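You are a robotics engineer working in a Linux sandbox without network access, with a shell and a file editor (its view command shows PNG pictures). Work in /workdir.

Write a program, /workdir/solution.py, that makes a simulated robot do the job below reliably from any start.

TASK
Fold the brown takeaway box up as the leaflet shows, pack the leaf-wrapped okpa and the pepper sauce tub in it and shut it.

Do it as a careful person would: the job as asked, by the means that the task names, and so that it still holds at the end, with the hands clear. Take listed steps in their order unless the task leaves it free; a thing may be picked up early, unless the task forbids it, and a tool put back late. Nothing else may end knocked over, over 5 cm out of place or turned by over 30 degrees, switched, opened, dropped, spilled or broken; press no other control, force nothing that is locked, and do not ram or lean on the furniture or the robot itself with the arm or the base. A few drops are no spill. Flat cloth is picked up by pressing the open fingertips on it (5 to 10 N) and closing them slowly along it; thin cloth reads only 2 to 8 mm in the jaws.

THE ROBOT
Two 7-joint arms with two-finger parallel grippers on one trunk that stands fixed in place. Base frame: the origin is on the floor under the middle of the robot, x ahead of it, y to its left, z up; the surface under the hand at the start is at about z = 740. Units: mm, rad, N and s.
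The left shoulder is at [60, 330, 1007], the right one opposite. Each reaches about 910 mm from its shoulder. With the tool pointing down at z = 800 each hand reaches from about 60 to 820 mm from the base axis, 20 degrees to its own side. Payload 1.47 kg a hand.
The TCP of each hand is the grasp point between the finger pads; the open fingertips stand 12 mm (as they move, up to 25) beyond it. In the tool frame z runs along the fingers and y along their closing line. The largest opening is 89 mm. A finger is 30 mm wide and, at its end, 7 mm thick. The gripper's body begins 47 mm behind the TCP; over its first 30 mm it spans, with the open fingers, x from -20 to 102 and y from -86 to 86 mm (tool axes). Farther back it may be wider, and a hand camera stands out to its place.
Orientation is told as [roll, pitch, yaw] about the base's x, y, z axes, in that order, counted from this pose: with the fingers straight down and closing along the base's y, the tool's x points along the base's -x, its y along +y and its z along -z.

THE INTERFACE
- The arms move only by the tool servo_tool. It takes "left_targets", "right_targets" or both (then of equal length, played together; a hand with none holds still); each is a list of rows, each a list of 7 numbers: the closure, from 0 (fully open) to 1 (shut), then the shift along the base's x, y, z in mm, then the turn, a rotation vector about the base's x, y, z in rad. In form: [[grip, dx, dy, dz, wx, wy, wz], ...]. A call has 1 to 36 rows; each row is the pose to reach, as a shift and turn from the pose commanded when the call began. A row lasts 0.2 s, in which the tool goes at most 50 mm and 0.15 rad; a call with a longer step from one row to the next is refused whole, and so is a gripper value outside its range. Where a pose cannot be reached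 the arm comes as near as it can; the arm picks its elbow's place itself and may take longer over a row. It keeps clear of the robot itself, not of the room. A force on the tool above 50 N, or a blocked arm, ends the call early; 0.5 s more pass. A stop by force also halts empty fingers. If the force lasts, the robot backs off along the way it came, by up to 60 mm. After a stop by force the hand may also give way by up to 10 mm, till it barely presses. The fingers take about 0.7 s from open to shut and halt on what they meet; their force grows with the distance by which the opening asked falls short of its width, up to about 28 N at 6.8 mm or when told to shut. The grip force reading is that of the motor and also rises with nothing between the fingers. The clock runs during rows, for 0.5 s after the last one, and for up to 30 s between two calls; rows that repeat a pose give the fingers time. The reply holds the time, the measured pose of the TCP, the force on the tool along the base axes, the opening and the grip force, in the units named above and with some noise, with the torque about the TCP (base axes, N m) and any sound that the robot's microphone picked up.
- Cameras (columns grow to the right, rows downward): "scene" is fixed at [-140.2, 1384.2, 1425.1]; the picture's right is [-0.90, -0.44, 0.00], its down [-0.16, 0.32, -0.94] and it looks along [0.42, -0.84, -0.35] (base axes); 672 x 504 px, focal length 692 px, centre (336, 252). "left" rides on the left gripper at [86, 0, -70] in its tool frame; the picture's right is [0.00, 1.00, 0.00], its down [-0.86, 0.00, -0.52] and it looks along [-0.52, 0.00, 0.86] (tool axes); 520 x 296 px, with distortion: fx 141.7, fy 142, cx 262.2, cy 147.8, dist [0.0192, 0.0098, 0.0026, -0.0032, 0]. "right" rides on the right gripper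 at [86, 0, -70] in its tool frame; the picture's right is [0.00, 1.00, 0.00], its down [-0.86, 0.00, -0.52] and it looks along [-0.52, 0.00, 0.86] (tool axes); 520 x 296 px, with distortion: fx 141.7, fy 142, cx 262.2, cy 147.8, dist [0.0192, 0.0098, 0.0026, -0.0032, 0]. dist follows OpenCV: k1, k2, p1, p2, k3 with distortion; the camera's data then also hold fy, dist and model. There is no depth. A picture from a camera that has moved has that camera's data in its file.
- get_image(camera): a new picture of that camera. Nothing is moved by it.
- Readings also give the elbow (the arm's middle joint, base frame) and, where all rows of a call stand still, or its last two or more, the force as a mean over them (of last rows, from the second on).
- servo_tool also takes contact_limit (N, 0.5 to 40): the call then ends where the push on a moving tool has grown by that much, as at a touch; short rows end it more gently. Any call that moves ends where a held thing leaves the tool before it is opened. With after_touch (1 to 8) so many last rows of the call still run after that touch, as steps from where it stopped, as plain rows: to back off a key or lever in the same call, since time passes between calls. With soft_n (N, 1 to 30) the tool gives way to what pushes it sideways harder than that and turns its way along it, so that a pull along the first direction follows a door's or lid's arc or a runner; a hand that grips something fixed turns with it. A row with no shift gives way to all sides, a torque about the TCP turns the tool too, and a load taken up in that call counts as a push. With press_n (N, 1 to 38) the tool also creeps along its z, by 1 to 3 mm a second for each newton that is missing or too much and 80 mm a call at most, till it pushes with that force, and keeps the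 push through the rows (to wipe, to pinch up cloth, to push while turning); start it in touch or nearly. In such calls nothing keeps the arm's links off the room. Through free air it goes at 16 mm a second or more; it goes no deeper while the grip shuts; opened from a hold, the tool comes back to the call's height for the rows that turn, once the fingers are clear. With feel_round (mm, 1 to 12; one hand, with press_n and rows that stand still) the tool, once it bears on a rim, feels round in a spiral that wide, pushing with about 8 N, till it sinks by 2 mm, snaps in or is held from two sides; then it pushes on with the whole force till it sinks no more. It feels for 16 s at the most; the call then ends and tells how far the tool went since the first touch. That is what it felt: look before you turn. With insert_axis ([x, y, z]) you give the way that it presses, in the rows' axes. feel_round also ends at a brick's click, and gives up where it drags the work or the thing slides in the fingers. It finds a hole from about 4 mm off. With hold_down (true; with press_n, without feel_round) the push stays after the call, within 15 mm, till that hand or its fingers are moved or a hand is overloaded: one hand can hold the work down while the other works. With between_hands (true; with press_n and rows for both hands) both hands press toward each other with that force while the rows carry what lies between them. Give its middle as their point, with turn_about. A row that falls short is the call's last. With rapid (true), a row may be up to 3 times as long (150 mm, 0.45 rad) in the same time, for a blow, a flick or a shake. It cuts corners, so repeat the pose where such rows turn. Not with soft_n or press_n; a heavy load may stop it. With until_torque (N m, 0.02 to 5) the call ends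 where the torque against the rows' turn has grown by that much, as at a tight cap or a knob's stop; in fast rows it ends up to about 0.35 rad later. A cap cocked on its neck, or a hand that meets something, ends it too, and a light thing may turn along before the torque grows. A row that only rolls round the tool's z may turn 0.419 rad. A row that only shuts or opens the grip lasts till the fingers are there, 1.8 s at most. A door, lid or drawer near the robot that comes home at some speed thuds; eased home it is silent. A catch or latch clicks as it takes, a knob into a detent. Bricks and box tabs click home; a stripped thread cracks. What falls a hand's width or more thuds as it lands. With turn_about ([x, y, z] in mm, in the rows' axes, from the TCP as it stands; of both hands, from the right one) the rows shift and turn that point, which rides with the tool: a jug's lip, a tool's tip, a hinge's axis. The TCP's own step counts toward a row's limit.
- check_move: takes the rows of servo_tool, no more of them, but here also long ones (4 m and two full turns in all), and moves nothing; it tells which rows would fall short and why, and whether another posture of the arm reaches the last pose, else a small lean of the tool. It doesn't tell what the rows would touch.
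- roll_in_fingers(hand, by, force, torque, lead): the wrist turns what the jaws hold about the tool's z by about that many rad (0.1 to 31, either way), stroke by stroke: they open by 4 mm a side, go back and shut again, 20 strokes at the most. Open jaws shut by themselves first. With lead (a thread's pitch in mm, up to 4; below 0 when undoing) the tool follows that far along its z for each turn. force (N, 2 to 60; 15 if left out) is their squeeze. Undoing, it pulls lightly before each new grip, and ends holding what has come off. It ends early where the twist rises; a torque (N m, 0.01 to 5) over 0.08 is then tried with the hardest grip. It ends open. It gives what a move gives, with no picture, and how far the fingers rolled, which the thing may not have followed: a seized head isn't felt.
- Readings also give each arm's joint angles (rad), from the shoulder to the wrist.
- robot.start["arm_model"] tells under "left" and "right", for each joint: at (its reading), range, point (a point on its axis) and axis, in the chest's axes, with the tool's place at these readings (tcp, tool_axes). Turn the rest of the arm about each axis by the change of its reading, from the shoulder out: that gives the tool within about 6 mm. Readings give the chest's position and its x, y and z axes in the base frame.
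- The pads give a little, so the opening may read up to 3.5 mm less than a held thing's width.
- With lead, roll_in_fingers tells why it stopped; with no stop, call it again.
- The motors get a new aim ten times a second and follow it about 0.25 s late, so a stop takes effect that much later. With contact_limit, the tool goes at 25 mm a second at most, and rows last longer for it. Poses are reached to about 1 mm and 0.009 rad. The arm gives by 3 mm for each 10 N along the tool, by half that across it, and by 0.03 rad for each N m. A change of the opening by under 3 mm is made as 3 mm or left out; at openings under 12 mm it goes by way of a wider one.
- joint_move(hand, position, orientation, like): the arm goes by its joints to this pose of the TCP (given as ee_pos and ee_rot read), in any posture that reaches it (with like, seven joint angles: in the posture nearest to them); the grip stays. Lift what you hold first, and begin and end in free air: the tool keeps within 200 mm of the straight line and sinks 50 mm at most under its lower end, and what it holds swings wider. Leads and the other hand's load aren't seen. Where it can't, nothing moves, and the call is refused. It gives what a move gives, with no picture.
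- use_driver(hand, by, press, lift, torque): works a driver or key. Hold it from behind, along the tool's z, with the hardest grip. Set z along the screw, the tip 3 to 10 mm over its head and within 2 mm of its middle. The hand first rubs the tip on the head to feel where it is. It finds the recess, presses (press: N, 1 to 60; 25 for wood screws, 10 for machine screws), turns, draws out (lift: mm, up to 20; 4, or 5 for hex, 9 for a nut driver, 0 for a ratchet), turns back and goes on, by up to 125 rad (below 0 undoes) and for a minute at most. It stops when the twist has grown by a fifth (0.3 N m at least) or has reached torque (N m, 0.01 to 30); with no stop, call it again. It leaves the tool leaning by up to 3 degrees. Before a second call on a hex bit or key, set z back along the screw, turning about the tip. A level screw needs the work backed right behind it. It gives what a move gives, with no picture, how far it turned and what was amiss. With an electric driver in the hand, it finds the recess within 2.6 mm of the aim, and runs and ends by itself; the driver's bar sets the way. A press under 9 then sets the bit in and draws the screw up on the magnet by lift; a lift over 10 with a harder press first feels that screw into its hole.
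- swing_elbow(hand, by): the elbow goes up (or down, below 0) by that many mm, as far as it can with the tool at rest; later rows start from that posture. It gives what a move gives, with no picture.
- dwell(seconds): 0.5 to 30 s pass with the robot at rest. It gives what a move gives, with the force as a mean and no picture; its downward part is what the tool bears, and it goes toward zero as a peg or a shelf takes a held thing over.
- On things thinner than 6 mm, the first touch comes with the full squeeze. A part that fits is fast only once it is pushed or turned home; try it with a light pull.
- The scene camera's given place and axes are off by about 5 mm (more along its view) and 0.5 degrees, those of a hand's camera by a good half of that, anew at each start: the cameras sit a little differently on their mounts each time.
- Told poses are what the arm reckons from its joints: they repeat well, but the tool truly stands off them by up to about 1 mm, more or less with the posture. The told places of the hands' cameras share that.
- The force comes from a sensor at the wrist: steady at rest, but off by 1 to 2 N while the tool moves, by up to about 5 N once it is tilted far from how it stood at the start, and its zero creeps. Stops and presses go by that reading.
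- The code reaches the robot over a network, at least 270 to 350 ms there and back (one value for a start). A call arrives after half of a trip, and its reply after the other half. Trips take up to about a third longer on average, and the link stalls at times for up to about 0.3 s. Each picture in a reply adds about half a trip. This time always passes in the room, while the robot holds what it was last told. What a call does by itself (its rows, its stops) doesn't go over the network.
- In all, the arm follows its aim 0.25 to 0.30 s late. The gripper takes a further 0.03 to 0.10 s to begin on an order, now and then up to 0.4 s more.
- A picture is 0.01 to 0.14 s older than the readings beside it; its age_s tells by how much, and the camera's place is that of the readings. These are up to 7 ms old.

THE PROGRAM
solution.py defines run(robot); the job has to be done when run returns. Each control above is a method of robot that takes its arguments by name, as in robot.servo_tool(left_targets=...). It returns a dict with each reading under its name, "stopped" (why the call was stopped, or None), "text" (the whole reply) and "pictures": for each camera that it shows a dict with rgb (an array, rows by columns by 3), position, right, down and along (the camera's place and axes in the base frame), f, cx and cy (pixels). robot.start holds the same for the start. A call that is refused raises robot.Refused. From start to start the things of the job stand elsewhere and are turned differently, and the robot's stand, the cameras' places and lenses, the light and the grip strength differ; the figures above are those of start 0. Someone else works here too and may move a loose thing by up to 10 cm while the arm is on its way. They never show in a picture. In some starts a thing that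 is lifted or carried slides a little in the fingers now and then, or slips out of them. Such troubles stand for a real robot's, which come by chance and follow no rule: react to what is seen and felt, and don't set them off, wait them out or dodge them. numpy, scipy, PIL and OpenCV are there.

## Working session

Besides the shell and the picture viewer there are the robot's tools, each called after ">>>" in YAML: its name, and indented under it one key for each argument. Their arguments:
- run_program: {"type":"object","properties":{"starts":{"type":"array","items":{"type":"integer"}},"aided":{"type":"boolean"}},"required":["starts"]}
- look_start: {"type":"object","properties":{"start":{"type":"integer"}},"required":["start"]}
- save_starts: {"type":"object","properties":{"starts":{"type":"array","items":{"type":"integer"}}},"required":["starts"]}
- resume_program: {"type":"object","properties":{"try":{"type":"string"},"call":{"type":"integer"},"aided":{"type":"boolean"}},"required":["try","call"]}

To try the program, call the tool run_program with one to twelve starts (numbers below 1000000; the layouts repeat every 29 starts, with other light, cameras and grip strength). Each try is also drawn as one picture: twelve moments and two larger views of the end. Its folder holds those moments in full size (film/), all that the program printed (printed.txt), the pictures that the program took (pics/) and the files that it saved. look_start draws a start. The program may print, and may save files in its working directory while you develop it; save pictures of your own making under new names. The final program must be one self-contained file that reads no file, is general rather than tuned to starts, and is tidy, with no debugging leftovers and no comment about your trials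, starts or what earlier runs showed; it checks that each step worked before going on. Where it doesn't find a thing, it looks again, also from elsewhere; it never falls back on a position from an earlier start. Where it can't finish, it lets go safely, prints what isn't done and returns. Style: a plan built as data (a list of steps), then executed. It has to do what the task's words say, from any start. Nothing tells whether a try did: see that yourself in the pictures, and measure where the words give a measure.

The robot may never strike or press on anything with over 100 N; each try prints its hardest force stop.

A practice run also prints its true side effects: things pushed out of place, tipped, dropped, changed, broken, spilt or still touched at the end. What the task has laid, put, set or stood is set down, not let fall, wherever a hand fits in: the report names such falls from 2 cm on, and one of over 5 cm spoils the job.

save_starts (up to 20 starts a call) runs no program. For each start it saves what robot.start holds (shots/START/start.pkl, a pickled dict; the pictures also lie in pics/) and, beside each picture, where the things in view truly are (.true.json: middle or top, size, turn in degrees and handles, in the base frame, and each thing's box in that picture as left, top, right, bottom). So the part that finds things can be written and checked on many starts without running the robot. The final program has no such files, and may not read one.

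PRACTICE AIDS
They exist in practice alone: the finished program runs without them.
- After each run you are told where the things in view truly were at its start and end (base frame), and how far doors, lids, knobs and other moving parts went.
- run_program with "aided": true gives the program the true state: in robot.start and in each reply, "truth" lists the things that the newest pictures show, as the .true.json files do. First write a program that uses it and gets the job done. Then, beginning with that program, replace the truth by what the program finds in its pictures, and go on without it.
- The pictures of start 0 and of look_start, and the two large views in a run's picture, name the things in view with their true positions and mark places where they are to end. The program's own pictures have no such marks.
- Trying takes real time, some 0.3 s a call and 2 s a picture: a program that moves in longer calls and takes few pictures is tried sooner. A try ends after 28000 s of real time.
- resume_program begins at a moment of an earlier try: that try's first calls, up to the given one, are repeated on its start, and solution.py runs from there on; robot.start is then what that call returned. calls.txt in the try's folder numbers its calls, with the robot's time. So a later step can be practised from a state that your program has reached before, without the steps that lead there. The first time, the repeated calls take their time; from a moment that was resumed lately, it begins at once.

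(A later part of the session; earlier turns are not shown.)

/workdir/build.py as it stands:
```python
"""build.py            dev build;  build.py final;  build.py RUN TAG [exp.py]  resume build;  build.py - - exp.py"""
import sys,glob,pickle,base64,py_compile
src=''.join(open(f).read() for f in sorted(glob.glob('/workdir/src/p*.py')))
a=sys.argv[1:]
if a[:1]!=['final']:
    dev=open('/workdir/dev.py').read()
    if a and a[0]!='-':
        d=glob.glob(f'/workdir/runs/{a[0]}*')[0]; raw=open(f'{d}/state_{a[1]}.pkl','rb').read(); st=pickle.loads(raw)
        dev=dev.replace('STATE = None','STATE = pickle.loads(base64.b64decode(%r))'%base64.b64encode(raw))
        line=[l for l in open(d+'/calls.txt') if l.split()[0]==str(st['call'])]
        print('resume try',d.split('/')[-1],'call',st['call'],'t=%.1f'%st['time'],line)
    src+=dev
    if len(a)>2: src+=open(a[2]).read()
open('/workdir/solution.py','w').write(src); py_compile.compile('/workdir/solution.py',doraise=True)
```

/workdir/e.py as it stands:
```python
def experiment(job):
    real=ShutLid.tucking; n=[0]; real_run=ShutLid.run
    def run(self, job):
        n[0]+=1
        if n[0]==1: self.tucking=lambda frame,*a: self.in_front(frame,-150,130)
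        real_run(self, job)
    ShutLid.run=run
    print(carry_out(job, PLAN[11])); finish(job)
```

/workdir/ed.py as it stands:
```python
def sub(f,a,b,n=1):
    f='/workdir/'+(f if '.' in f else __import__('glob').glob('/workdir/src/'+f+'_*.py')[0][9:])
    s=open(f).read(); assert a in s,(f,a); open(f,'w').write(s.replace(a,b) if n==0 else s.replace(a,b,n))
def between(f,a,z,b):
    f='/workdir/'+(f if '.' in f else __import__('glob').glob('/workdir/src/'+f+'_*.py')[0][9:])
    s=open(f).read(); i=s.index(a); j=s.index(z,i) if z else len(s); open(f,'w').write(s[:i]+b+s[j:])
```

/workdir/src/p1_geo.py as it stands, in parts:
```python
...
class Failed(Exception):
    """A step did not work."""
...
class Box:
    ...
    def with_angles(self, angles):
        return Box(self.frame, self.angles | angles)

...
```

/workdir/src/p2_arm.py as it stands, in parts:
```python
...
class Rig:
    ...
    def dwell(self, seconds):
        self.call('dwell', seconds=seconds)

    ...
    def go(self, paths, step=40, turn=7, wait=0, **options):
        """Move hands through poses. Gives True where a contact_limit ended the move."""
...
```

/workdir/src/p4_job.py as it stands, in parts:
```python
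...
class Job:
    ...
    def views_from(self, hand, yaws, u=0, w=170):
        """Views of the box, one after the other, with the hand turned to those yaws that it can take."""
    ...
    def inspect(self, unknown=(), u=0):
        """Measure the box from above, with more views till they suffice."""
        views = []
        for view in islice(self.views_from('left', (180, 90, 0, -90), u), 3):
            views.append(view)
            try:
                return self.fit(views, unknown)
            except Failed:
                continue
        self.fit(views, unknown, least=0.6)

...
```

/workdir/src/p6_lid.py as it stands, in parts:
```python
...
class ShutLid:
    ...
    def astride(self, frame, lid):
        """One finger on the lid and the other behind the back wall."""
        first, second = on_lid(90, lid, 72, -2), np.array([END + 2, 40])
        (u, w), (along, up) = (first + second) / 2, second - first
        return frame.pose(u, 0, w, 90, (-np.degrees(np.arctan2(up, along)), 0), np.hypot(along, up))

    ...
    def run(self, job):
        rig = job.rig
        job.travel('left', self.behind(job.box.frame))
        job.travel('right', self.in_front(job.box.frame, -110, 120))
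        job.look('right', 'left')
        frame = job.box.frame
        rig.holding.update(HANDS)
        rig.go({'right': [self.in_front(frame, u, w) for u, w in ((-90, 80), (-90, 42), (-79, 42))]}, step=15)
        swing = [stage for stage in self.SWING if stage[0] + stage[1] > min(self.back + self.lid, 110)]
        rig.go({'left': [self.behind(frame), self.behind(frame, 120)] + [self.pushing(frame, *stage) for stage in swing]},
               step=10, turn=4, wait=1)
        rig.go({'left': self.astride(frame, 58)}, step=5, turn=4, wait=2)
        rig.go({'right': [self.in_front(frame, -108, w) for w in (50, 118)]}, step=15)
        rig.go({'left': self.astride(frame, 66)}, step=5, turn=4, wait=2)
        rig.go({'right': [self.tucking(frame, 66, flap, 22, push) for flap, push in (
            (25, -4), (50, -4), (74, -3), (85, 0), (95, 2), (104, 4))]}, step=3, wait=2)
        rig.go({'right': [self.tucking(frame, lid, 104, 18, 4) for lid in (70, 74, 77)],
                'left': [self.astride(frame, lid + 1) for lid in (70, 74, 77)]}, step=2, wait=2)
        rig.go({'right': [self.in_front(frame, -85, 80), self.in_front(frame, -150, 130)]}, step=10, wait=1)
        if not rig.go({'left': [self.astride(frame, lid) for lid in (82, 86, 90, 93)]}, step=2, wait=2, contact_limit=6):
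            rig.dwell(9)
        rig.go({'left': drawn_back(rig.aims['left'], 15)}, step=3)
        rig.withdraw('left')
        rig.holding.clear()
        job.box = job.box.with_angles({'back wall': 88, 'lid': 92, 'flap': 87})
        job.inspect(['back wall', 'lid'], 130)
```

>>> resume_program:
  try: "072_start159"
  call: 430
  aided: true

```text
start 159: the program ran to its end; ended at 1373 s after 120 calls; force stops 0; side effects: none; picture: runs/076_start159/film.png
truly, at the start (base frame, mm): brown takeaway box middle [521.0, 270.0, 741.0], turned -96.0 degrees; leaf-wrapped okpa middle [467.0, -46.0, 765.0], turned -3.0 degrees; brown takeaway box inside top [523.0, 270.0, 743.0], turned -96.0 degrees; pepper sauce tub middle [458.0, -133.0, 764.0], turned -6.0 degrees; brown takeaway box left front ear middle [431.0, 396.0, 741.0], turned to -0.0 degrees (shut 90.0, open 0.0); brown takeaway box front wall middle [420.0, 280.0, 741.0], turned to -0.0 degrees (shut 90.0, open 0.0); brown takeaway box wall top middle [392.0, 283.0, 741.0], turned to -0.0 degrees (shut 90.0, open 0.0); brown takeaway box inner wall middle [364.0, 286.0, 741.0], turned to -0.0 degrees (shut 90.0, open 0.0); brown takeaway box left side middle [533.0, 386.0, 741.0], turned to 0.0 degrees (shut 90.0, open 0.0); brown takeaway box right front ear middle [408.0, 164.0, 741.0], turned to -0.0 degrees (shut 90.0, open 0.0); brown takeaway box left back ear middle [634.0, 376.0, 741.0], turned to 0.0 degrees (shut 90.0, open 0.0); brown takeaway box back wall middle [623.0, 260.0, 741.0], turned to -0.0 degrees (shut 90.0, open 0.0); brown takeaway box right side middle [510.0, 154.0, 741.0], turned to 0.0 degrees (shut 90.0, open 0.0); serving board middle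 [463.0, -88.0, 744.0], turned -6.0 degrees; brown takeaway box right back ear middle [610.0, 144.0, 741.0], turned to 0.0 degrees (shut 90.0, open 0.0); brown takeaway box left lid wing middle [732.0, 355.0, 741.0], turned to 0.0 degrees (shut 90.0, open 0.0)
truly, at the end (base frame, mm): brown takeaway box middle [439.0, 123.0, 741.0], turned -5.0 degrees; pepper sauce tub middle [441.0, 80.0, 759.0], turned 1.0 degrees; serving board middle [462.0, -90.0, 744.0], turned -5.0 degrees; brown takeaway box wall top middle [432.0, 50.0, 792.0], turned to 81.0 degrees (shut 90.0, open 0.0); brown takeaway box front wall middle [432.0, 46.0, 767.0], turned to 89.5 degrees (shut 90.0, open 0.0); brown takeaway box lid flap middle [435.0, 84.0, 794.0], turned to 69.9 degrees (shut 90.0, open 0.0); brown takeaway box inner wall middle [432.0, 53.0, 768.0], turned to 98.1 degrees (shut 90.0, open 0.0); brown takeaway box back wall middle [448.0, 216.0, 760.0], turned to 46.4 degrees (shut 90.0, open 0.0); brown takeaway box lid middle [443.0, 164.0, 795.0], turned to 119.9 degrees (shut 90.0, open 0.0); brown takeaway box right side middle [531.0, 114.0, 767.0], turned to 88.6 degrees (shut 90.0, open 0.0); brown takeaway box right back ear middle [531.0, 159.0, 767.0], turned to 172.0 degrees (shut 90.0, open 0.0); brown takeaway box left back ear middle [355.0, 176.0, 767.0], turned to 172.0 degrees (shut 90.0, open 0.0); brown takeaway box left side middle [347.0, 132.0, 767.0], turned to 88.6 degrees (shut 90.0, open 0.0); box leaflet middle [832.0, -107.0, 873.0], turned -80.0 degrees
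truly, parts that move: brown takeaway box left front ear turns from 90 (shut) to 0 (open) degrees: -0 at the start, -0 to 89.9 on the way, 89.9 at the end; brown takeaway box front wall turns from 90 (shut) to 0 (open) degrees: -0 at the start, -0 to 89.6 on the way, 89.5 at the end; brown takeaway box wall top turns from 90 (shut) to 0 (open) degrees: -0 at the start, -0 to 81.3 on the way, 81 at the end; brown takeaway box inner wall turns from 90 (shut) to 0 (open) degrees: -0 at the start, -0 to 98.1 on the way, 98.1 at the end; brown takeaway box left side turns from 90 (shut) to 0 (open) degrees: 0 at the start, 0 to 88.9 on the way, 88.6 at the end; brown takeaway box right front ear turns from 90 (shut) to 0 (open) degrees: -0 at the start, -0 to 89.9 on the way, 89.9 at the end; brown takeaway box left back ear turns from 90 (shut) to 0 (open) degrees: 0 at the start, 0 to 172 on the way, 172 at the end; brown takeaway box back wall turns from 90 (shut) to 0 (open) degrees: -0 at the start, -0 to 90.5 on the way, 46.4 at the end
While trying to shut the lid: the box is not where it should be
While trying to shut the lid: the box is not where it should be
While trying to shut the lid: there is no free way for the left arm
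True
t=1373 {'BW': 46, 'FW': 90, 'IW': 98, 'LBE': 172, 'LFE': 90, 'LLW': 113, 'LS': 89, 'L': 120, 'LF': 70, 'RBE': 172, 'RFE': 90, 'RLW': 112, 'RS': 89, 'WT': 81}
```

```bash
cd /workdir && sed -n '26,75p' runs/076_start159/log.txt | cut -c1-130
```

```text
454 s l:48,-1,61.7 g78 F2,-1,3 L=64 box=439,127,85,t0
455 s r:-162,-0,124.5 g50
456 s l:45,-1,55.2 g78 F2,-1,2 r:-162,-0,124.5 g50 L=76
457 s r:-161,-1,124.0 g50
458 s l:45,-1,50.8 g76 F2,1,5 L=84 LF=50 j[-0.7  0.2  1.   2.5  0.2  0.5  0.1] stopped in row 6 (left hand): the force on the tool
459 s l:47,-0,64.1 g76 BW=88 L=76 LF=60
460 s l:58,-0,129.1 g76 BW=74 L=57 LBE=88
461 J l:117,-1,165.0 g74 BW=51 L=47 LBE=86 LLW=96 RLW=92 j[-1.6  0.5  2.   2.3 -0.6  1.1  2.1]
462 s l:117,-1,169.5 g89
   fit l err 1.0,-1.7,-0.2 share 1.0 doubt 2.5  BW 52/51 L 46/47
   fit l err 1.2,-1.7,-0.2 share 1.0 doubt 2.5  BW 53/51 L 46/47
   fit l err -15.3,37.0,86.0 share 0.09 doubt 15.5  BW 57/51 L 154/47
   FAILED the box is not where it should be
464 J l:132,14,169.5 g89 BW=54 L=50 j[-1.7  0.6  2.   2.4 -0.6  1.1  0.6]
   fit ll err 26.1,-1.1,-0.2 share 0.41 doubt 0.7  BW 96/54
   fit ll err 24.6,-1.0,0.0 share 0.41 doubt 0.7  BW 94/54
   fit ll err 9.6,-32.2,-88.1 share 0.2 doubt 1.2  BW 108/54 L 36/50
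   FAILED the box is not where it should be
466 J l:147,-1,169.8 g89 BW=51 L=48 j[-1.7  0.6  1.9  2.3 -0.6  1.1 -1. ]
   fit lll err 25.0,0.3,-0.4 share 0.32 doubt 1.0  BW 97/51
   fit lll err 82.4,45.8,0.9 share 0.24 doubt 2.6  BW 113/51
   fit lll err 8.9,-30.8,-83.2 share 0.2 doubt 1.0  BW 97/51
   FAILED the box is not where it should be
   fit lll err 25.0,0.3,-0.4 share 0.32 doubt 1.0  BW 97/51
   fit lll err 82.4,45.8,0.9 share 0.24 doubt 2.6  BW 113/51
   fit lll err 8.9,-30.8,-83.2 share 0.2 doubt 1.0  BW 97/51
   FAILED the box is not where it should be
468 J l:-13,-1,169.6 g89 BW=62 L=56 LF=68 j[-1.1  0.5  1.7  2.2 -0.5  1.1  2.4]
   fit l err 3.2,-1.6,0.1 share 0.92 doubt 1.0  BW 66/62 L 53/56
== step 11 shut the lid call 469 t=1142 {'BW': 62, 'FW': 90, 'IW': 98, 'LBE': 87, 'LFE': 90, 'LLW': 96, 'LS': 89, 'L': 56, 'LF': 6
   chose [441. 130.  85.] ShutLid{} room 15 0.0s
470 J l:-13,-1,259.9 g89 BW=50 L=47 j[-1.2  0.5  2.   2.  -0.5  1.3  2.4]
471 J l:64,-2,227.2 g89 F3,-0,2 j[-1.8  0.6  1.8  2.4  0.5  1.  -0.3]
472 s l:54,-2,221.7 g0 F3,-0,2
473 J r:-120,-1,113.8 g50 j[-0.6  0.2  1.2  2.4  0.4  0.4  2. ]
   fit rl err 3.0,-1.4,-0.0 share 0.92 doubt 0.7 
476 s r:-93,-1,34.9 g50 box=440,130,85,t0
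477 s l:53,-1,85.8 g73 F3,-1,6 BW=10 L=103 LBE=119 LF=109 LLW=109 RBE=124 RLW=106 box=441,134,85,t0 OK=16,1,18,y-91,t1 TUB=-33,0,1
478 s l:51,-1,67.8 g84 F5,-1,7 BW=2 L=123 LBE=133 LLW=123 RBE=148 RLW=111 box=440,129,85,t0 OK=11,2,18,y-89,t1 TUB=-38,0,17,y-89,t
479 s r:-120,-1,111.6 g50 BW=0
480 s l:47,-1,63.4 g82 F2,-1,5 BW=2 L=126 LBE=140 RBE=154 OK=10,1,18,y-87,t1 TUB=-39,0,17,y-90,t0
481 s r:-68,-1,81.4 g50
482 s l:42,-1,58.5 g81 F-1,-2,8 r:-73,-1,59.1 g50 BW=8 LBE=150 LF=114 LLW=119 RBE=158
483 s r:-163,-1,123.3 g50
484 s l:38,-2,49.9 g79 F-3,-1,7 BW=17 L=128 LBE=158 LF=120 LLW=116 RBE=162 box=440,132,85,t0 OK=10,1,18,y-88,t1 TUB=-39,0,17,y-90,
485 D l:37,-2,49.7 g79 F-1,-1,6 r:-168,-1,123.5 g50 RLW=113 box=440,134,85,t0 OK=10,1,18,y-88,t1
486 s l:39,-2,61.4 g76 F-0,1,2 BW=12 L=126 LF=114 LLW=113 RLW=108 TUB=-39,0,17,y-90,t0
487 s l:46,-1,112.8 g74 BW=25 L=90 LBE=117 LF=74 LLW=106 RBE=137 RLW=97 j[-0.7 -0.1  1.   2.4  0.3  0.8 -0. ] stopped in row 3 (le
488 s l:45,-1,129.8 g74 L=85 LBE=102 LLW=101 RLW=94
489 J l:125,-10,164.5 g74 F-0,0,-2 L=55 LBE=95 LF=42 LLW=98 RBE=96 box=512,134,124,t3 j[-1.6  0.5  2.   2.3 -0.6  1.1  2.1]
```

```bash
cd /workdir && python3 - <<'EOF'
from ed import *
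sub('p4',"""        views = []
        for view in islice(self.views_from('left', (180, 90, 0, -90), u), 3):
""","""        views, height = [], 235 if 'lid' in unknown else 170
        for view in islice(self.views_from('left', (180, 90, 0, -90), u, height), 3):
""")
sub('p4','''"""Measure the box from above, with more views till they suffice."""''','''"""Measure the box from above, with more views till they suffice. The lid may stand upright."""''')
EOF
python3 build.py 072_start159 11 e.py
```

```text
resume try 072_start159 call 430 t=1030.9 ['430 1031.3 s get_image\n']
```

>>> resume_program:
  try: "072_start159"
  call: 430
  aided: true

```text
start 159: the program ran to its end; ended at 1191 s after 58 calls; force stops 0; side effects: none; picture: runs/077_start159/film.png
truly, at the start (base frame, mm): brown takeaway box middle [521.0, 270.0, 741.0], turned -96.0 degrees; leaf-wrapped okpa middle [467.0, -46.0, 765.0], turned -3.0 degrees; brown takeaway box inside top [523.0, 270.0, 743.0], turned -96.0 degrees; pepper sauce tub middle [458.0, -133.0, 764.0], turned -6.0 degrees; brown takeaway box left front ear middle [431.0, 396.0, 741.0], turned to -0.0 degrees (shut 90.0, open 0.0); brown takeaway box front wall middle [420.0, 280.0, 741.0], turned to -0.0 degrees (shut 90.0, open 0.0); brown takeaway box wall top middle [392.0, 283.0, 741.0], turned to -0.0 degrees (shut 90.0, open 0.0); brown takeaway box inner wall middle [364.0, 286.0, 741.0], turned to -0.0 degrees (shut 90.0, open 0.0); brown takeaway box left side middle [533.0, 386.0, 741.0], turned to 0.0 degrees (shut 90.0, open 0.0); brown takeaway box right front ear middle [408.0, 164.0, 741.0], turned to -0.0 degrees (shut 90.0, open 0.0); brown takeaway box left back ear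 middle [634.0, 376.0, 741.0], turned to 0.0 degrees (shut 90.0, open 0.0); brown takeaway box back wall middle [623.0, 260.0, 741.0], turned to -0.0 degrees (shut 90.0, open 0.0); brown takeaway box right side middle [510.0, 154.0, 741.0], turned to 0.0 degrees (shut 90.0, open 0.0); serving board middle [463.0, -88.0, 744.0], turned -6.0 degrees; brown takeaway box right back ear middle [610.0, 144.0, 741.0], turned to 0.0 degrees (shut 90.0, open 0.0); brown takeaway box left lid wing middle [732.0, 355.0, 741.0], turned to 0.0 degrees (shut 90.0, open 0.0)
truly, at the end (base frame, mm): brown takeaway box inside top [441.0, 136.0, 743.0], turned -3.0 degrees; serving board middle [463.0, -88.0, 744.0], turned -6.0 degrees; brown takeaway box wall top middle [436.0, 61.0, 792.0], turned to 81.0 degrees (shut 90.0, open 0.0); brown takeaway box front wall middle [436.0, 58.0, 767.0], turned to 89.5 degrees (shut 90.0, open 0.0); brown takeaway box inner wall middle [437.0, 65.0, 768.0], turned to 98.1 degrees (shut 90.0, open 0.0); brown takeaway box lid flap middle [437.0, 69.0, 766.0], turned to 85.5 degrees (shut 90.0, open 0.0); brown takeaway box back wall middle [445.0, 212.0, 767.0], turned to 87.6 degrees (shut 90.0, open 0.0); brown takeaway box lid middle [441.0, 141.0, 789.0], turned to 94.3 degrees (shut 90.0, open 0.0); brown takeaway box right side middle [532.0, 129.0, 767.0], turned to 90.0 degrees (shut 90.0, open 0.0); brown takeaway box left lid wing middle [356.0, 144.0, 770.0], turned to 96.3 degrees (shut 90.0, open 0.0); brown takeaway box left side middle [349.0, 140.0, 767.0], turned to 89.7 degrees (shut 90.0, open 0.0); box leaflet middle [832.0, -107.0, 873.0], turned -80.0 degrees
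truly, parts that move: brown takeaway box left front ear turns from 90 (shut) to 0 (open) degrees: -0 at the start, -0 to 89.9 on the way, 89.9 at the end; brown takeaway box front wall turns from 90 (shut) to 0 (open) degrees: -0 at the start, -0 to 90.5 on the way, 89.5 at the end; brown takeaway box wall top turns from 90 (shut) to 0 (open) degrees: -0 at the start, -0 to 81.3 on the way, 81 at the end; brown takeaway box inner wall turns from 90 (shut) to 0 (open) degrees: -0 at the start, -0 to 98.1 on the way, 98.1 at the end; brown takeaway box left side turns from 90 (shut) to 0 (open) degrees: 0 at the start, 0 to 89.8 on the way, 89.7 at the end; brown takeaway box right front ear turns from 90 (shut) to 0 (open) degrees: -0 at the start, -0 to 90.8 on the way, 89.6 at the end; brown takeaway box left back ear turns from 90 (shut) to 0 (open) degrees: 0 at the start, 0 to 97.5 on the way, 89.4 at the end; brown takeaway box back wall turns from 90 (shut) to 0 (open) degrees: -0 at the start, -0 to 90.5 on the way, 87.6 at the end
True
t=1191 {'BW': 88, 'FW': 90, 'IW': 98, 'LBE': 89, 'LFE': 90, 'LLW': 96, 'LS': 90, 'L': 94, 'LF': 86, 'RBE': 90, 'RFE': 90, 'RLW': 93, 'RS': 90, 'WT': 81}
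```

```bash
cd /workdir && sed -n '30,75p' runs/077_start159/log.txt | cut -c1-130
```

```text
458 s l:44,-1,50.3 g75 F1,-1,3 L=84 LF=47 j[-0.7  0.2  1.   2.5  0.2  0.5  0. ] stopped in row 6 (left hand): the force on the too
459 s l:47,-0,64.1 g75 L=76 LF=60
460 s l:57,-0,129.4 g75 BW=74 L=57 LBE=88
461 J l:125,-6,230.2 g74 BW=51 L=48 LLW=96 RLW=92 box=435,121,86,t0 j[-1.7  0.5  2.1  2.2 -0.5  1.3  2.1]
462 s l:124,-7,235.2 g88 OK=32,0,18,y-90,t1 TUB=-30,0,17,y-91,t0
   fit l err 15.5,-2.8,1.0 share 0.83 doubt 0.8  BW 74/51 L 26/48
== step 11 shut the lid call 463 t=1117 {'BW': 51, 'FW': 90, 'IW': 98, 'LBE': 86, 'LFE': 90, 'LLW': 96, 'LS': 89, 'L': 48, 'LF': 6
   chose [439. 136.  87.] ShutLid{} room 15 0.0s
464 J l:128,-1,236.9 g89 F3,-0,2 LBE=86 j[-1.9  0.6  1.8  2.3  0.5  1.1 -0.4]
465 s l:117,-2,228.8 g0 F3,-0,2
466 J r:-108,-5,113.8 g50 j[-0.5  0.2  1.2  2.3  0.3  0.5  2. ]
   fit rl err 18.2,-1.4,0.7 share 0.66 doubt 0.6 
   fit rl err 6.9,-0.2,-5.1 share 0.38 doubt 1.4 
   fit rl err 139.7,-12.3,9.3 share 0.14 doubt 4.1 
469 s r:-83,-3,48.5 g53 G8.6 F-9,2,26 box=440,129,86,t0 OK=32,0,18,y-90,t1 TUB=-30,0,17,y-91,t0
470 s l:66,2,86.1 g71 F4,-1,8 BW=75 L=57 LBE=98 LLW=94 RBE=98
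471 s l:57,3,65.0 g80 F2,-0,2 BW=83 L=64 LBE=89 LLW=96 RBE=89 RLW=94
472 s r:-110,2,42.8 g50 j[-0.2  0.4  0.9  2.4  0.1  0.2  2.1] stopped in row 3 (right hand): the held thing left the tool; the com
473 s r:-112,2,111.9 g50
474 s l:54,2,61.5 g80 F2,-1,2 BW=85 L=69
475 s r:-63,2,81.5 g50 F-3,1,1 LF=115 box=440,132,87,t0 OK=32,-1,18,y-91,t1 TUB=-30,0,17,y-92,t0
476 s l:46,2,55.6 g78 F2,-1,5 r:-70,4,58.6 g50 F-3,-0,-1 L=80 box=441,134,87,t0 OK=32,0,18,y-90,t1 TUB=-30,1,17,y-91,t0
477 s r:-159,3,123.8 g50 LF=93
478 s l:46,2,44.7 g75 BW=88 L=94 LF=86
479 D l:46,2,44.9 g75 r:-159,4,123.9 g50
480 s l:48,3,59.2 g75
481 s l:53,4,129.8 g75
482 J l:120,3,230.8 g75 j[-1.8  0.6  2.1  2.2 -0.5  1.3  2.1]
483 s l:120,4,234.4 g89
   fit l err -0.9,-1.8,0.3 share 0.97 doubt 0.5  BW 90/88 L 86/94
485 J l:337,-22,292.7 g89 j[-2.   0.5  1.9  1.9 -0.5  1.4  0.1]
486 s l:338,-22,279.7 g0
487 J r:-303,-25,291.8 g50 j[ 0.4 -0.2  0.   2.   0.   1.3 -1.2]
488 s r:-304,-25,289.9 g0
== end call 488 t=1191 {'BW': 88, 'FW': 90, 'IW': 98, 'LBE': 89, 'LFE': 90, 'LLW': 96, 'LS': 90, 'L': 94, 'LF': 86, 'RBE': 90, 'RF
```

```bash
cd /workdir && python3 - <<'EOF'
from ed import *
sub('p6',"""        if not rig.go({'left': [self.astride(frame, lid) for lid in (82, 86, 90, 93)]}, step=2, wait=2, contact_limit=6):
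            rig.dwell(9)
""","""        if rig.go({'left': [self.astride(frame, lid) for lid in (82, 86, 90, 93)]}, step=2, wait=2, contact_limit=6):
            job.box = job.box.with_angles({'back wall': 51, 'lid': 48, 'flap': 62})
            raise Failed('the flap does not go in')
        rig.dwell(9)
""")
EOF
python3 build.py 072_start159 11 e.py
```

```text
resume try 072_start159 call 430 t=1030.9 ['430 1031.3 s get_image\n']
```

>>> resume_program:
  try: "072_start159"
  call: 430
  aided: true

```text
start 159: the program ran to its end; ended at 1213 s after 76 calls; force stops 0; side effects: none; picture: runs/078_start159/film.png
truly, at the start (base frame, mm): brown takeaway box middle [521.0, 270.0, 741.0], turned -96.0 degrees; leaf-wrapped okpa middle [467.0, -46.0, 765.0], turned -3.0 degrees; brown takeaway box inside top [523.0, 270.0, 743.0], turned -96.0 degrees; pepper sauce tub middle [458.0, -133.0, 764.0], turned -6.0 degrees; brown takeaway box left front ear middle [431.0, 396.0, 741.0], turned to -0.0 degrees (shut 90.0, open 0.0); brown takeaway box front wall middle [420.0, 280.0, 741.0], turned to -0.0 degrees (shut 90.0, open 0.0); brown takeaway box wall top middle [392.0, 283.0, 741.0], turned to -0.0 degrees (shut 90.0, open 0.0); brown takeaway box inner wall middle [364.0, 286.0, 741.0], turned to -0.0 degrees (shut 90.0, open 0.0); brown takeaway box left side middle [533.0, 386.0, 741.0], turned to 0.0 degrees (shut 90.0, open 0.0); brown takeaway box right front ear middle [408.0, 164.0, 741.0], turned to -0.0 degrees (shut 90.0, open 0.0); brown takeaway box left back ear middle [634.0, 376.0, 741.0], turned to 0.0 degrees (shut 90.0, open 0.0); brown takeaway box back wall middle [623.0, 260.0, 741.0], turned to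 -0.0 degrees (shut 90.0, open 0.0); brown takeaway box right side middle [510.0, 154.0, 741.0], turned to 0.0 degrees (shut 90.0, open 0.0); serving board middle [463.0, -88.0, 744.0], turned -6.0 degrees; brown takeaway box right back ear middle [610.0, 144.0, 741.0], turned to 0.0 degrees (shut 90.0, open 0.0); brown takeaway box left lid wing middle [732.0, 355.0, 741.0], turned to 0.0 degrees (shut 90.0, open 0.0)
truly, at the end (base frame, mm): brown takeaway box middle [439.0, 128.0, 741.0], turned -5.0 degrees; leaf-wrapped okpa middle [442.0, 159.0, 759.0], turned -5.0 degrees; brown takeaway box inside top [440.0, 130.0, 743.0], turned -5.0 degrees; pepper sauce tub middle [436.0, 98.0, 758.0], turned -6.0 degrees; brown takeaway box lid flap middle [446.0, 199.0, 930.0], turned to 60.1 degrees (shut 90.0, open 0.0); brown takeaway box lid middle [448.0, 227.0, 851.0], turned to 46.8 degrees (shut 90.0, open 0.0); serving board middle [463.0, -88.0, 744.0], turned -6.0 degrees; brown takeaway box right lid wing middle [532.0, 200.0, 852.0], turned to 93.4 degrees (shut 90.0, open 0.0); brown takeaway box left lid wing middle [363.0, 216.0, 852.0], turned to 97.4 degrees (shut 90.0, open 0.0); brown takeaway box wall top middle [433.0, 55.0, 792.0], turned to 81.0 degrees (shut 90.0, open 0.0); brown takeaway box front wall middle [433.0, 52.0, 767.0], turned to 89.5 degrees (shut 90.0, open 0.0); brown takeaway box right front ear middle [495.0, 49.0, 767.0], turned to 89.6 degrees (shut 90.0, open 0.0); brown takeaway box inner wall middle [433.0, 59.0, 768.0], turned to 98.1 degrees (shut 90.0, open 0.0); brown takeaway box back wall middle [448.0, 220.0, 761.0], turned to 50.4 degrees (shut 90.0, open 0.0); brown takeaway box right back ear middle [510.0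, 196.0, 767.0], turned to 88.4 degrees (shut 90.0, open 0.0); brown takeaway box left back ear middle [383.0, 208.0, 767.0], turned to 86.5 degrees (shut 90.0, open 0.0)
truly, parts that move: brown takeaway box left front ear turns from 90 (shut) to 0 (open) degrees: -0 at the start, -0 to 89.9 on the way, 89.9 at the end; brown takeaway box front wall turns from 90 (shut) to 0 (open) degrees: -0 at the start, -0 to 89.5 on the way, 89.5 at the end; brown takeaway box wall top turns from 90 (shut) to 0 (open) degrees: -0 at the start, -0 to 81.3 on the way, 81 at the end; brown takeaway box inner wall turns from 90 (shut) to 0 (open) degrees: -0 at the start, -0 to 98.1 on the way, 98.1 at the end; brown takeaway box left side turns from 90 (shut) to 0 (open) degrees: 0 at the start, 0 to 89 on the way, 88.9 at the end; brown takeaway box right front ear turns from 90 (shut) to 0 (open) degrees: -0 at the start, -0 to 89.6 on the way, 89.6 at the end; brown takeaway box left back ear turns from 90 (shut) to 0 (open) degrees: 0 at the start, 0 to 90.1 on the way, 86.5 at the end; brown takeaway box back wall turns from 90 (shut) to 0 (open) degrees: -0 at the start, -0 to 90.5 on the way, 50.4 at the end
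While trying to shut the lid: the flap does not go in
While trying to shut the lid: there is no free way for the left arm
While trying to shut the lid: there is no free way for the left arm
While trying to shut the lid: there is no free way for the left arm
While trying to shut the lid: there is no free way for the left arm
While trying to shut the lid: there is no free way for the left arm
While trying to shut the lid: there is no free way for the left arm
False
t=1213 {'BW': 50, 'FW': 90, 'IW': 98, 'LBE': 86, 'LFE': 90, 'LLW': 97, 'LS': 89, 'L': 47, 'LF': 60, 'RBE': 88, 'RFE': 90, 'RLW': 93, 'RS': 89, 'WT': 81}
```

```bash
cd /workdir && sed -n '30,75p' runs/078_start159/log.txt | cut -c1-130
```

```text
458 s l:42,-2,50.2 g76 F2,0,3 L=84 LF=47 j[-0.7  0.2  1.   2.5  0.2  0.5  0. ] stopped in row 7 (left hand): the force on the tool
   FAILED the flap does not go in
459 s l:53,-2,129.3 g75 BW=75 L=57 LBE=88 LF=60
460 s r:-180,1,164.9 g50 ELBOW-395 j[-1.6  0.3  2.1  2.4  0.1  0.6  2.1] the right forearm leant on something, up to 8 N
461 J r:-296,-37,292.1 g50 j[ 0.3 -0.2  0.   2.   0.   1.3 -1.2] the right forearm leant on something, up to 6 N
462 s r:-296,-38,289.7 g0 RBE=88
   FAILED there is no free way for the left arm
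463 J r:-282,35,268.0 g0 j[ 0.  -0.4  0.4  2.2  0.2  1.3 -2.8]
464 s r:-282,35,280.2 g89
466 J r:-229,-1,279.5 g89 j[ 0.5 -0.2  0.   2.   0.   1.3 -1. ]
468 J r:-297,-37,302.1 g89 j[ 0.4 -0.2  0.   2.   0.   1.3 -1.2]
469 s r:-295,-37,289.9 g0
   FAILED there is no free way for the left arm
   FAILED there is no free way for the left arm
470 J r:-250,50,268.2 g0 j[ 0.1 -0.4  0.4  2.2  0.2  1.3 -2.7]
471 s r:-250,49,279.3 g89
473 J r:-197,14,279.7 g89 j[ 0.6 -0.1  0.1  2.   0.   1.3 -0.9]
475 J r:-294,-37,302.4 g89 j[ 0.4 -0.2  0.   2.   0.   1.3 -1.2]
476 s r:-298,-37,289.6 g0
   FAILED there is no free way for the left arm
   FAILED there is no free way for the left arm
477 J r:-307,59,267.4 g0 j[ 0.1 -0.5  0.3  2.3  0.2  1.3 -2.8]
478 s r:-307,59,280.0 g89
480 J r:-253,24,280.0 g89 j[ 0.5 -0.3  0.   2.2  0.   1.3 -1. ]
482 J r:-296,-37,302.3 g89 j[ 0.4 -0.2 -0.   2.  -0.   1.3 -1.2]
483 s r:-296,-37,290.0 g0
   FAILED there is no free way for the left arm
   FAILED there is no free way for the left arm
484 J r:-297,3,267.6 g0 j[ 0.4 -0.3 -0.   2.2 -0.   1.3 -2.7]
485 s r:-297,3,279.9 g89
487 J r:-244,-32,280.2 g89 j[ 0.4 -0.1  0.1  2.   0.   1.3 -1.1]
489 J r:-296,-37,302.6 g89 j[ 0.4 -0.2  0.   2.   0.   1.3 -1.2]
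490 s r:-295,-37,288.8 g0
   FAILED there is no free way for the left arm
   FAILED there is no free way for the left arm
491 J r:-247,31,268.1 g0 j[ 0.6 -0.3 -0.   2.2 -0.   1.3 -2.6]
492 s r:-247,31,279.1 g89
494 J r:-194,-4,279.7 g89 j[-1.3  0.2  2.1  2.  -0.2  1.3 -0.8]
496 J r:-296,-37,302.7 g89 j[ 0.4 -0.2  0.   2.   0.   1.3 -1.2]
497 s r:-296,-37,289.7 g0
   FAILED there is no free way for the left arm
   FAILED there is no free way for the left arm
498 J r:-291,68,267.2 g0 j[ 0.1 -0.5  0.3  2.3  0.2  1.3 -2.8]
499 s r:-291,68,280.7 g89
501 J r:-238,33,280.0 g89 j[ 0.6 -0.3  0.   2.1  0.   1.3 -1. ]
503 J r:-296,-37,302.0 g89 j[ 0.4 -0.2 -0.   2.  -0.   1.3 -1.2]
```

```bash
cd /workdir && grep -l 'leant on' runs/0[67]*/log.txt; grep -n 'ELBOW_LIMIT' src/*.py; sed -n 28,143p src/p2_arm.py
```

```text
runs/078_start159/log.txt
src/p2_arm.py:3:HAND_LENGTH, REACH, ELBOW_LIMIT = 247.0, (195.0, 690.0), -350.0
src/p2_arm.py:63:            if self.chain(joints)[2][3, 1] < ELBOW_LIMIT:
src/p4_job.py:46:                             (balls[:-5, 2] - balls[:-5, 3]).min() - TABLE, balls[:, 1].min() - ELBOW_LIMIT + 40])
class Arm:
    """Kinematics and rough shape of one arm."""

    def __init__(self, start, hand):
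        model, chest = start['arm_model'][hand], np.array(start['chest position'])
        self.sign, self.swivels = SIGN[hand], SWIVELS[hand]
        self.at, (self.low, self.high) = np.array(model['at']), np.array(model['range']).T
        self.points, self.axes = np.array(model['point']) + chest, np.array(model['axis'], float)
        self.axes /= np.linalg.norm(self.axes, axis=1, keepdims=True)
        self.tcp, self.tool = np.array(model['tcp']) + chest, np.array(model['tool_axes']).T
        self.shoulder = self.points[0]

    def chain(self, joints):
        """The TCP, the tool's axes, and each joint's point and axis."""
        turn, shift, points, axes = np.eye(3), np.zeros(3), [], []
        steps = Rotation.from_rotvec(self.axes * (joints - self.at)[:, None]).as_matrix()
        for point, axis, step in zip(self.points, self.axes, steps):
            points.append(turn @ point + shift)
            axes.append(turn @ axis)
            turn, shift = turn @ step, shift + turn @ (point - step @ point)
        return turn @ self.tcp + shift, turn @ self.tool, np.array(points), np.array(axes)

    def wrist_from_shoulder(self, pose):
        return tcp_of(pose) - HAND_LENGTH * tool_axes(pose)[:, 2] - self.shoulder

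    def solve(self, pose, near=None):
        """Joint angles for the pose with the elbow up and off the wall on the right, or None.

        The shoulder has two ways to point the upper arm. Unless the other is like near, the one is taken
        that stays within its range as the arm stretches.
        """
        for swivel in self.swivels if self.spare_reach(pose) > -15 else ():
            joints = self.solve_swung(pose, swivel)
            if joints is None:
                break
            if self.chain(joints)[2][3, 1] < ELBOW_LIMIT:
                continue
            ways = [(way + np.pi) % (2 * np.pi) - np.pi
                    for way in (joints, joints * [1, -1, 1, 1, 1, 1, 1] + [np.pi, 0, np.pi, 0, 0, 0, 0])]
            ways.sort(key=lambda way: (np.abs(way[[0, 2]]).max() > 2.5, -way[1] * (1 if near is None else near[1])))
            return ways[0] if self.spare_turn(ways[0]) > 0.08 else None
        return None

    def solve_swung(self, pose, swivel):
        goal, goal_axes, wrist = tcp_of(pose), tool_axes(pose), self.wrist_from_shoulder(pose)
        bearing = np.degrees(np.arctan2(wrist[1], wrist[0]))
        across = rot(wrist / np.linalg.norm(wrist), -self.sign * swivel) @ np.r_[cs(bearing + 90), 0] / 200
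        base, roll = -self.sign * np.radians(bearing), self.sign * np.radians(wrap(pose[3] - bearing - 180))
        for twist, tilt in ((0, 0.5), (-0.8, 0.5), (0.8, -0.5), (1.5, -0.5)):
            joints = np.array([base + twist, tilt, -twist, 2, 0, 1.3, roll])
            for _ in range(30):
                tcp, tool, points, axes = self.chain(joints)
                error = np.r_[(goal - tcp) / 200, Rotation.from_matrix(goal_axes @ tool.T).as_rotvec(),
                              (self.shoulder - points[3]) @ across]
                if np.abs(error).max() < 2e-3:
                    if np.cos(joints[4]) > -0.3 and 0 < joints[3] < np.pi and points[3, 2] > self.shoulder[2]:
                        return joints
                    break
                jacobian = np.vstack([np.cross(axes, tcp - points).T / 200, axes.T,
                                      np.cross(axes, points[3] - points) @ across * (np.arange(7) < 3)])
                change = jacobian.T @ np.linalg.solve(jacobian @ jacobian.T + 1e-3 * np.eye(7), error)
                joints += change * min(1, 0.4 / np.abs(change).max())
        return None

    def spare_turn(self, joints):
        return min((joints - self.low).min(), (self.high - joints).min())

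    def spare_reach(self, pose):
        distance = np.linalg.norm(self.wrist_from_shoulder(pose))
        return min(distance - REACH[0], REACH[1] - distance)

    def balls(self, joints, gap):
        tcp, tool, points, _ = self.chain(joints)
        links = ((points[4], tcp - HAND_LENGTH * tool[:, 2], 55, 2), (points[3], points[4], 58, 8),
                 (self.shoulder, points[3], 68, 6), (self.shoulder - 267 * Z, self.shoulder, 68, 5))
        return np.vstack([hand_balls(tcp, tool, gap), [*self.shoulder, 118],
                          *(np.c_[np.linspace(a, b, n), np.full(n, radius)] for a, b, radius, n in links)])


class Rig:
    """Both arms, moved by poses."""

    def __init__(self, robot):
        self.robot, self.reading, self.heard = robot, robot.start, ''
        self.arms = {hand: Arm(robot.start, hand) for hand in HANDS}
        self.aims = {hand: self.pose(hand) for hand in HANDS}
        self.holding = set()

    def pose(self, hand):
        axes = Rotation.from_euler('xyz', self.reading[f'{hand}_ee_rot']).as_matrix() @ FINGERS_DOWN
        return pose_of(np.array(self.reading[f'{hand}_ee_pos']), axes, self.reading[f'{hand}_finger_gap'])

    def force(self, hand):
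        return np.array(self.reading[f'{hand}_ft_force'])

    def joints(self, hand):
        return np.array(self.reading[f'{hand}_joint angles'])

    def balls(self, hand):
        return self.arms[hand].balls(self.joints(hand), self.reading[f'{hand}_finger_gap'])

    def call(self, control, **arguments):
        try:
            self.reading = getattr(self.robot, control)(**arguments)
        except self.robot.Refused as refusal:
            raise Failed(f'{control} was refused: {refusal}') from None
        self.heard += ''.join(line for line in self.reading['text'].splitlines() if line.startswith('heard'))
        return self.reading['stopped'] or ''

    def dwell(self, seconds):
        self.call('dwell', seconds=seconds)

    def settle(self, hand):
        """Take the hand's measured pose as the one commanded."""
        pose, gap = self.pose(hand), self.aims[hand][6]
        self.aims[hand] = opened(drawn_back(pose, tip_length(pose[6]) - tip_length(gap)), gap)
```

```bash
cd /workdir && ls && wc -l src/*.py && cat e.py && cat build.py && cat ed.py
```

```text
B
L
M
M2
P
S
__pycache__
bak068
build.py
dev.py
e.py
e_close_ok.py
ed.py
kin.py
lay.py
lib0.py
m1.txt
m2.txt
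mock.py
mock_extra.py
mont.py
pics
rect.py
runs
shots
solution.py
src
start0
steps.py
t.py
t10.py
t11.py
t12.py
t13.py
t14.py
t2.py
t3.py
t4.py
t5.py
t6.py
t7.py
t8.py
t9.py
v
v.png
x1.py
x2.py
x3.py
x4.py
xlib.py
  192 src/p1_geo.py
  222 src/p2_arm.py
  225 src/p3_vis.py
  114 src/p3b_things.py
  232 src/p4_job.py
  346 src/p5_fold.py
  230 src/p6_lid.py
   98 src/p7_plan.py
 1659 total
def experiment(job):
    real=ShutLid.tucking; n=[0]; real_run=ShutLid.run
    def run(self, job):
        n[0]+=1
        if n[0]==1: self.tucking=lambda frame,*a: self.in_front(frame,-150,130)
        real_run(self, job)
    ShutLid.run=run
    print(carry_out(job, PLAN[11])); finish(job)
"""build.py            dev build;  build.py final;  build.py RUN TAG [exp.py]  resume build;  build.py - - exp.py"""
import sys,glob,pickle,base64,py_compile
src=''.join(open(f).read() for f in sorted(glob.glob('/workdir/src/p*.py')))
a=sys.argv[1:]
if a[:1]!=['final']:
    dev=open('/workdir/dev.py').read()
    if a and a[0]!='-':
        d=glob.glob(f'/workdir/runs/{a[0]}*')[0]; raw=open(f'{d}/state_{a[1]}.pkl','rb').read(); st=pickle.loads(raw)
        dev=dev.replace('STATE = None','STATE = pickle.loads(base64.b64decode(%r))'%base64.b64encode(raw))
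        line=[l for l in open(d+'/calls.txt') if l.split()[0]==str(st['call'])]
        print('resume try',d.split('/')[-1],'call',st['call'],'t=%.1f'%st['time'],line)
    src+=dev
    if len(a)>2: src+=open(a[2]).read()
open('/workdir/solution.py','w').write(src); py_compile.compile('/workdir/solution.py',doraise=True)
def sub(f,a,b,n=1):
    f='/workdir/'+(f if '.' in f else __import__('glob').glob('/workdir/src/'+f+'_*.py')[0][9:])
    s=open(f).read(); assert a in s,(f,a); open(f,'w').write(s.replace(a,b) if n==0 else s.replace(a,b,n))
def between(f,a,z,b):
    f='/workdir/'+(f if '.' in f else __import__('glob').glob('/workdir/src/'+f+'_*.py')[0][9:])
    s=open(f).read(); i=s.index(a); j=s.index(z,i) if z else len(s); open(f,'w').write(s[:i]+b+s[j:])
```

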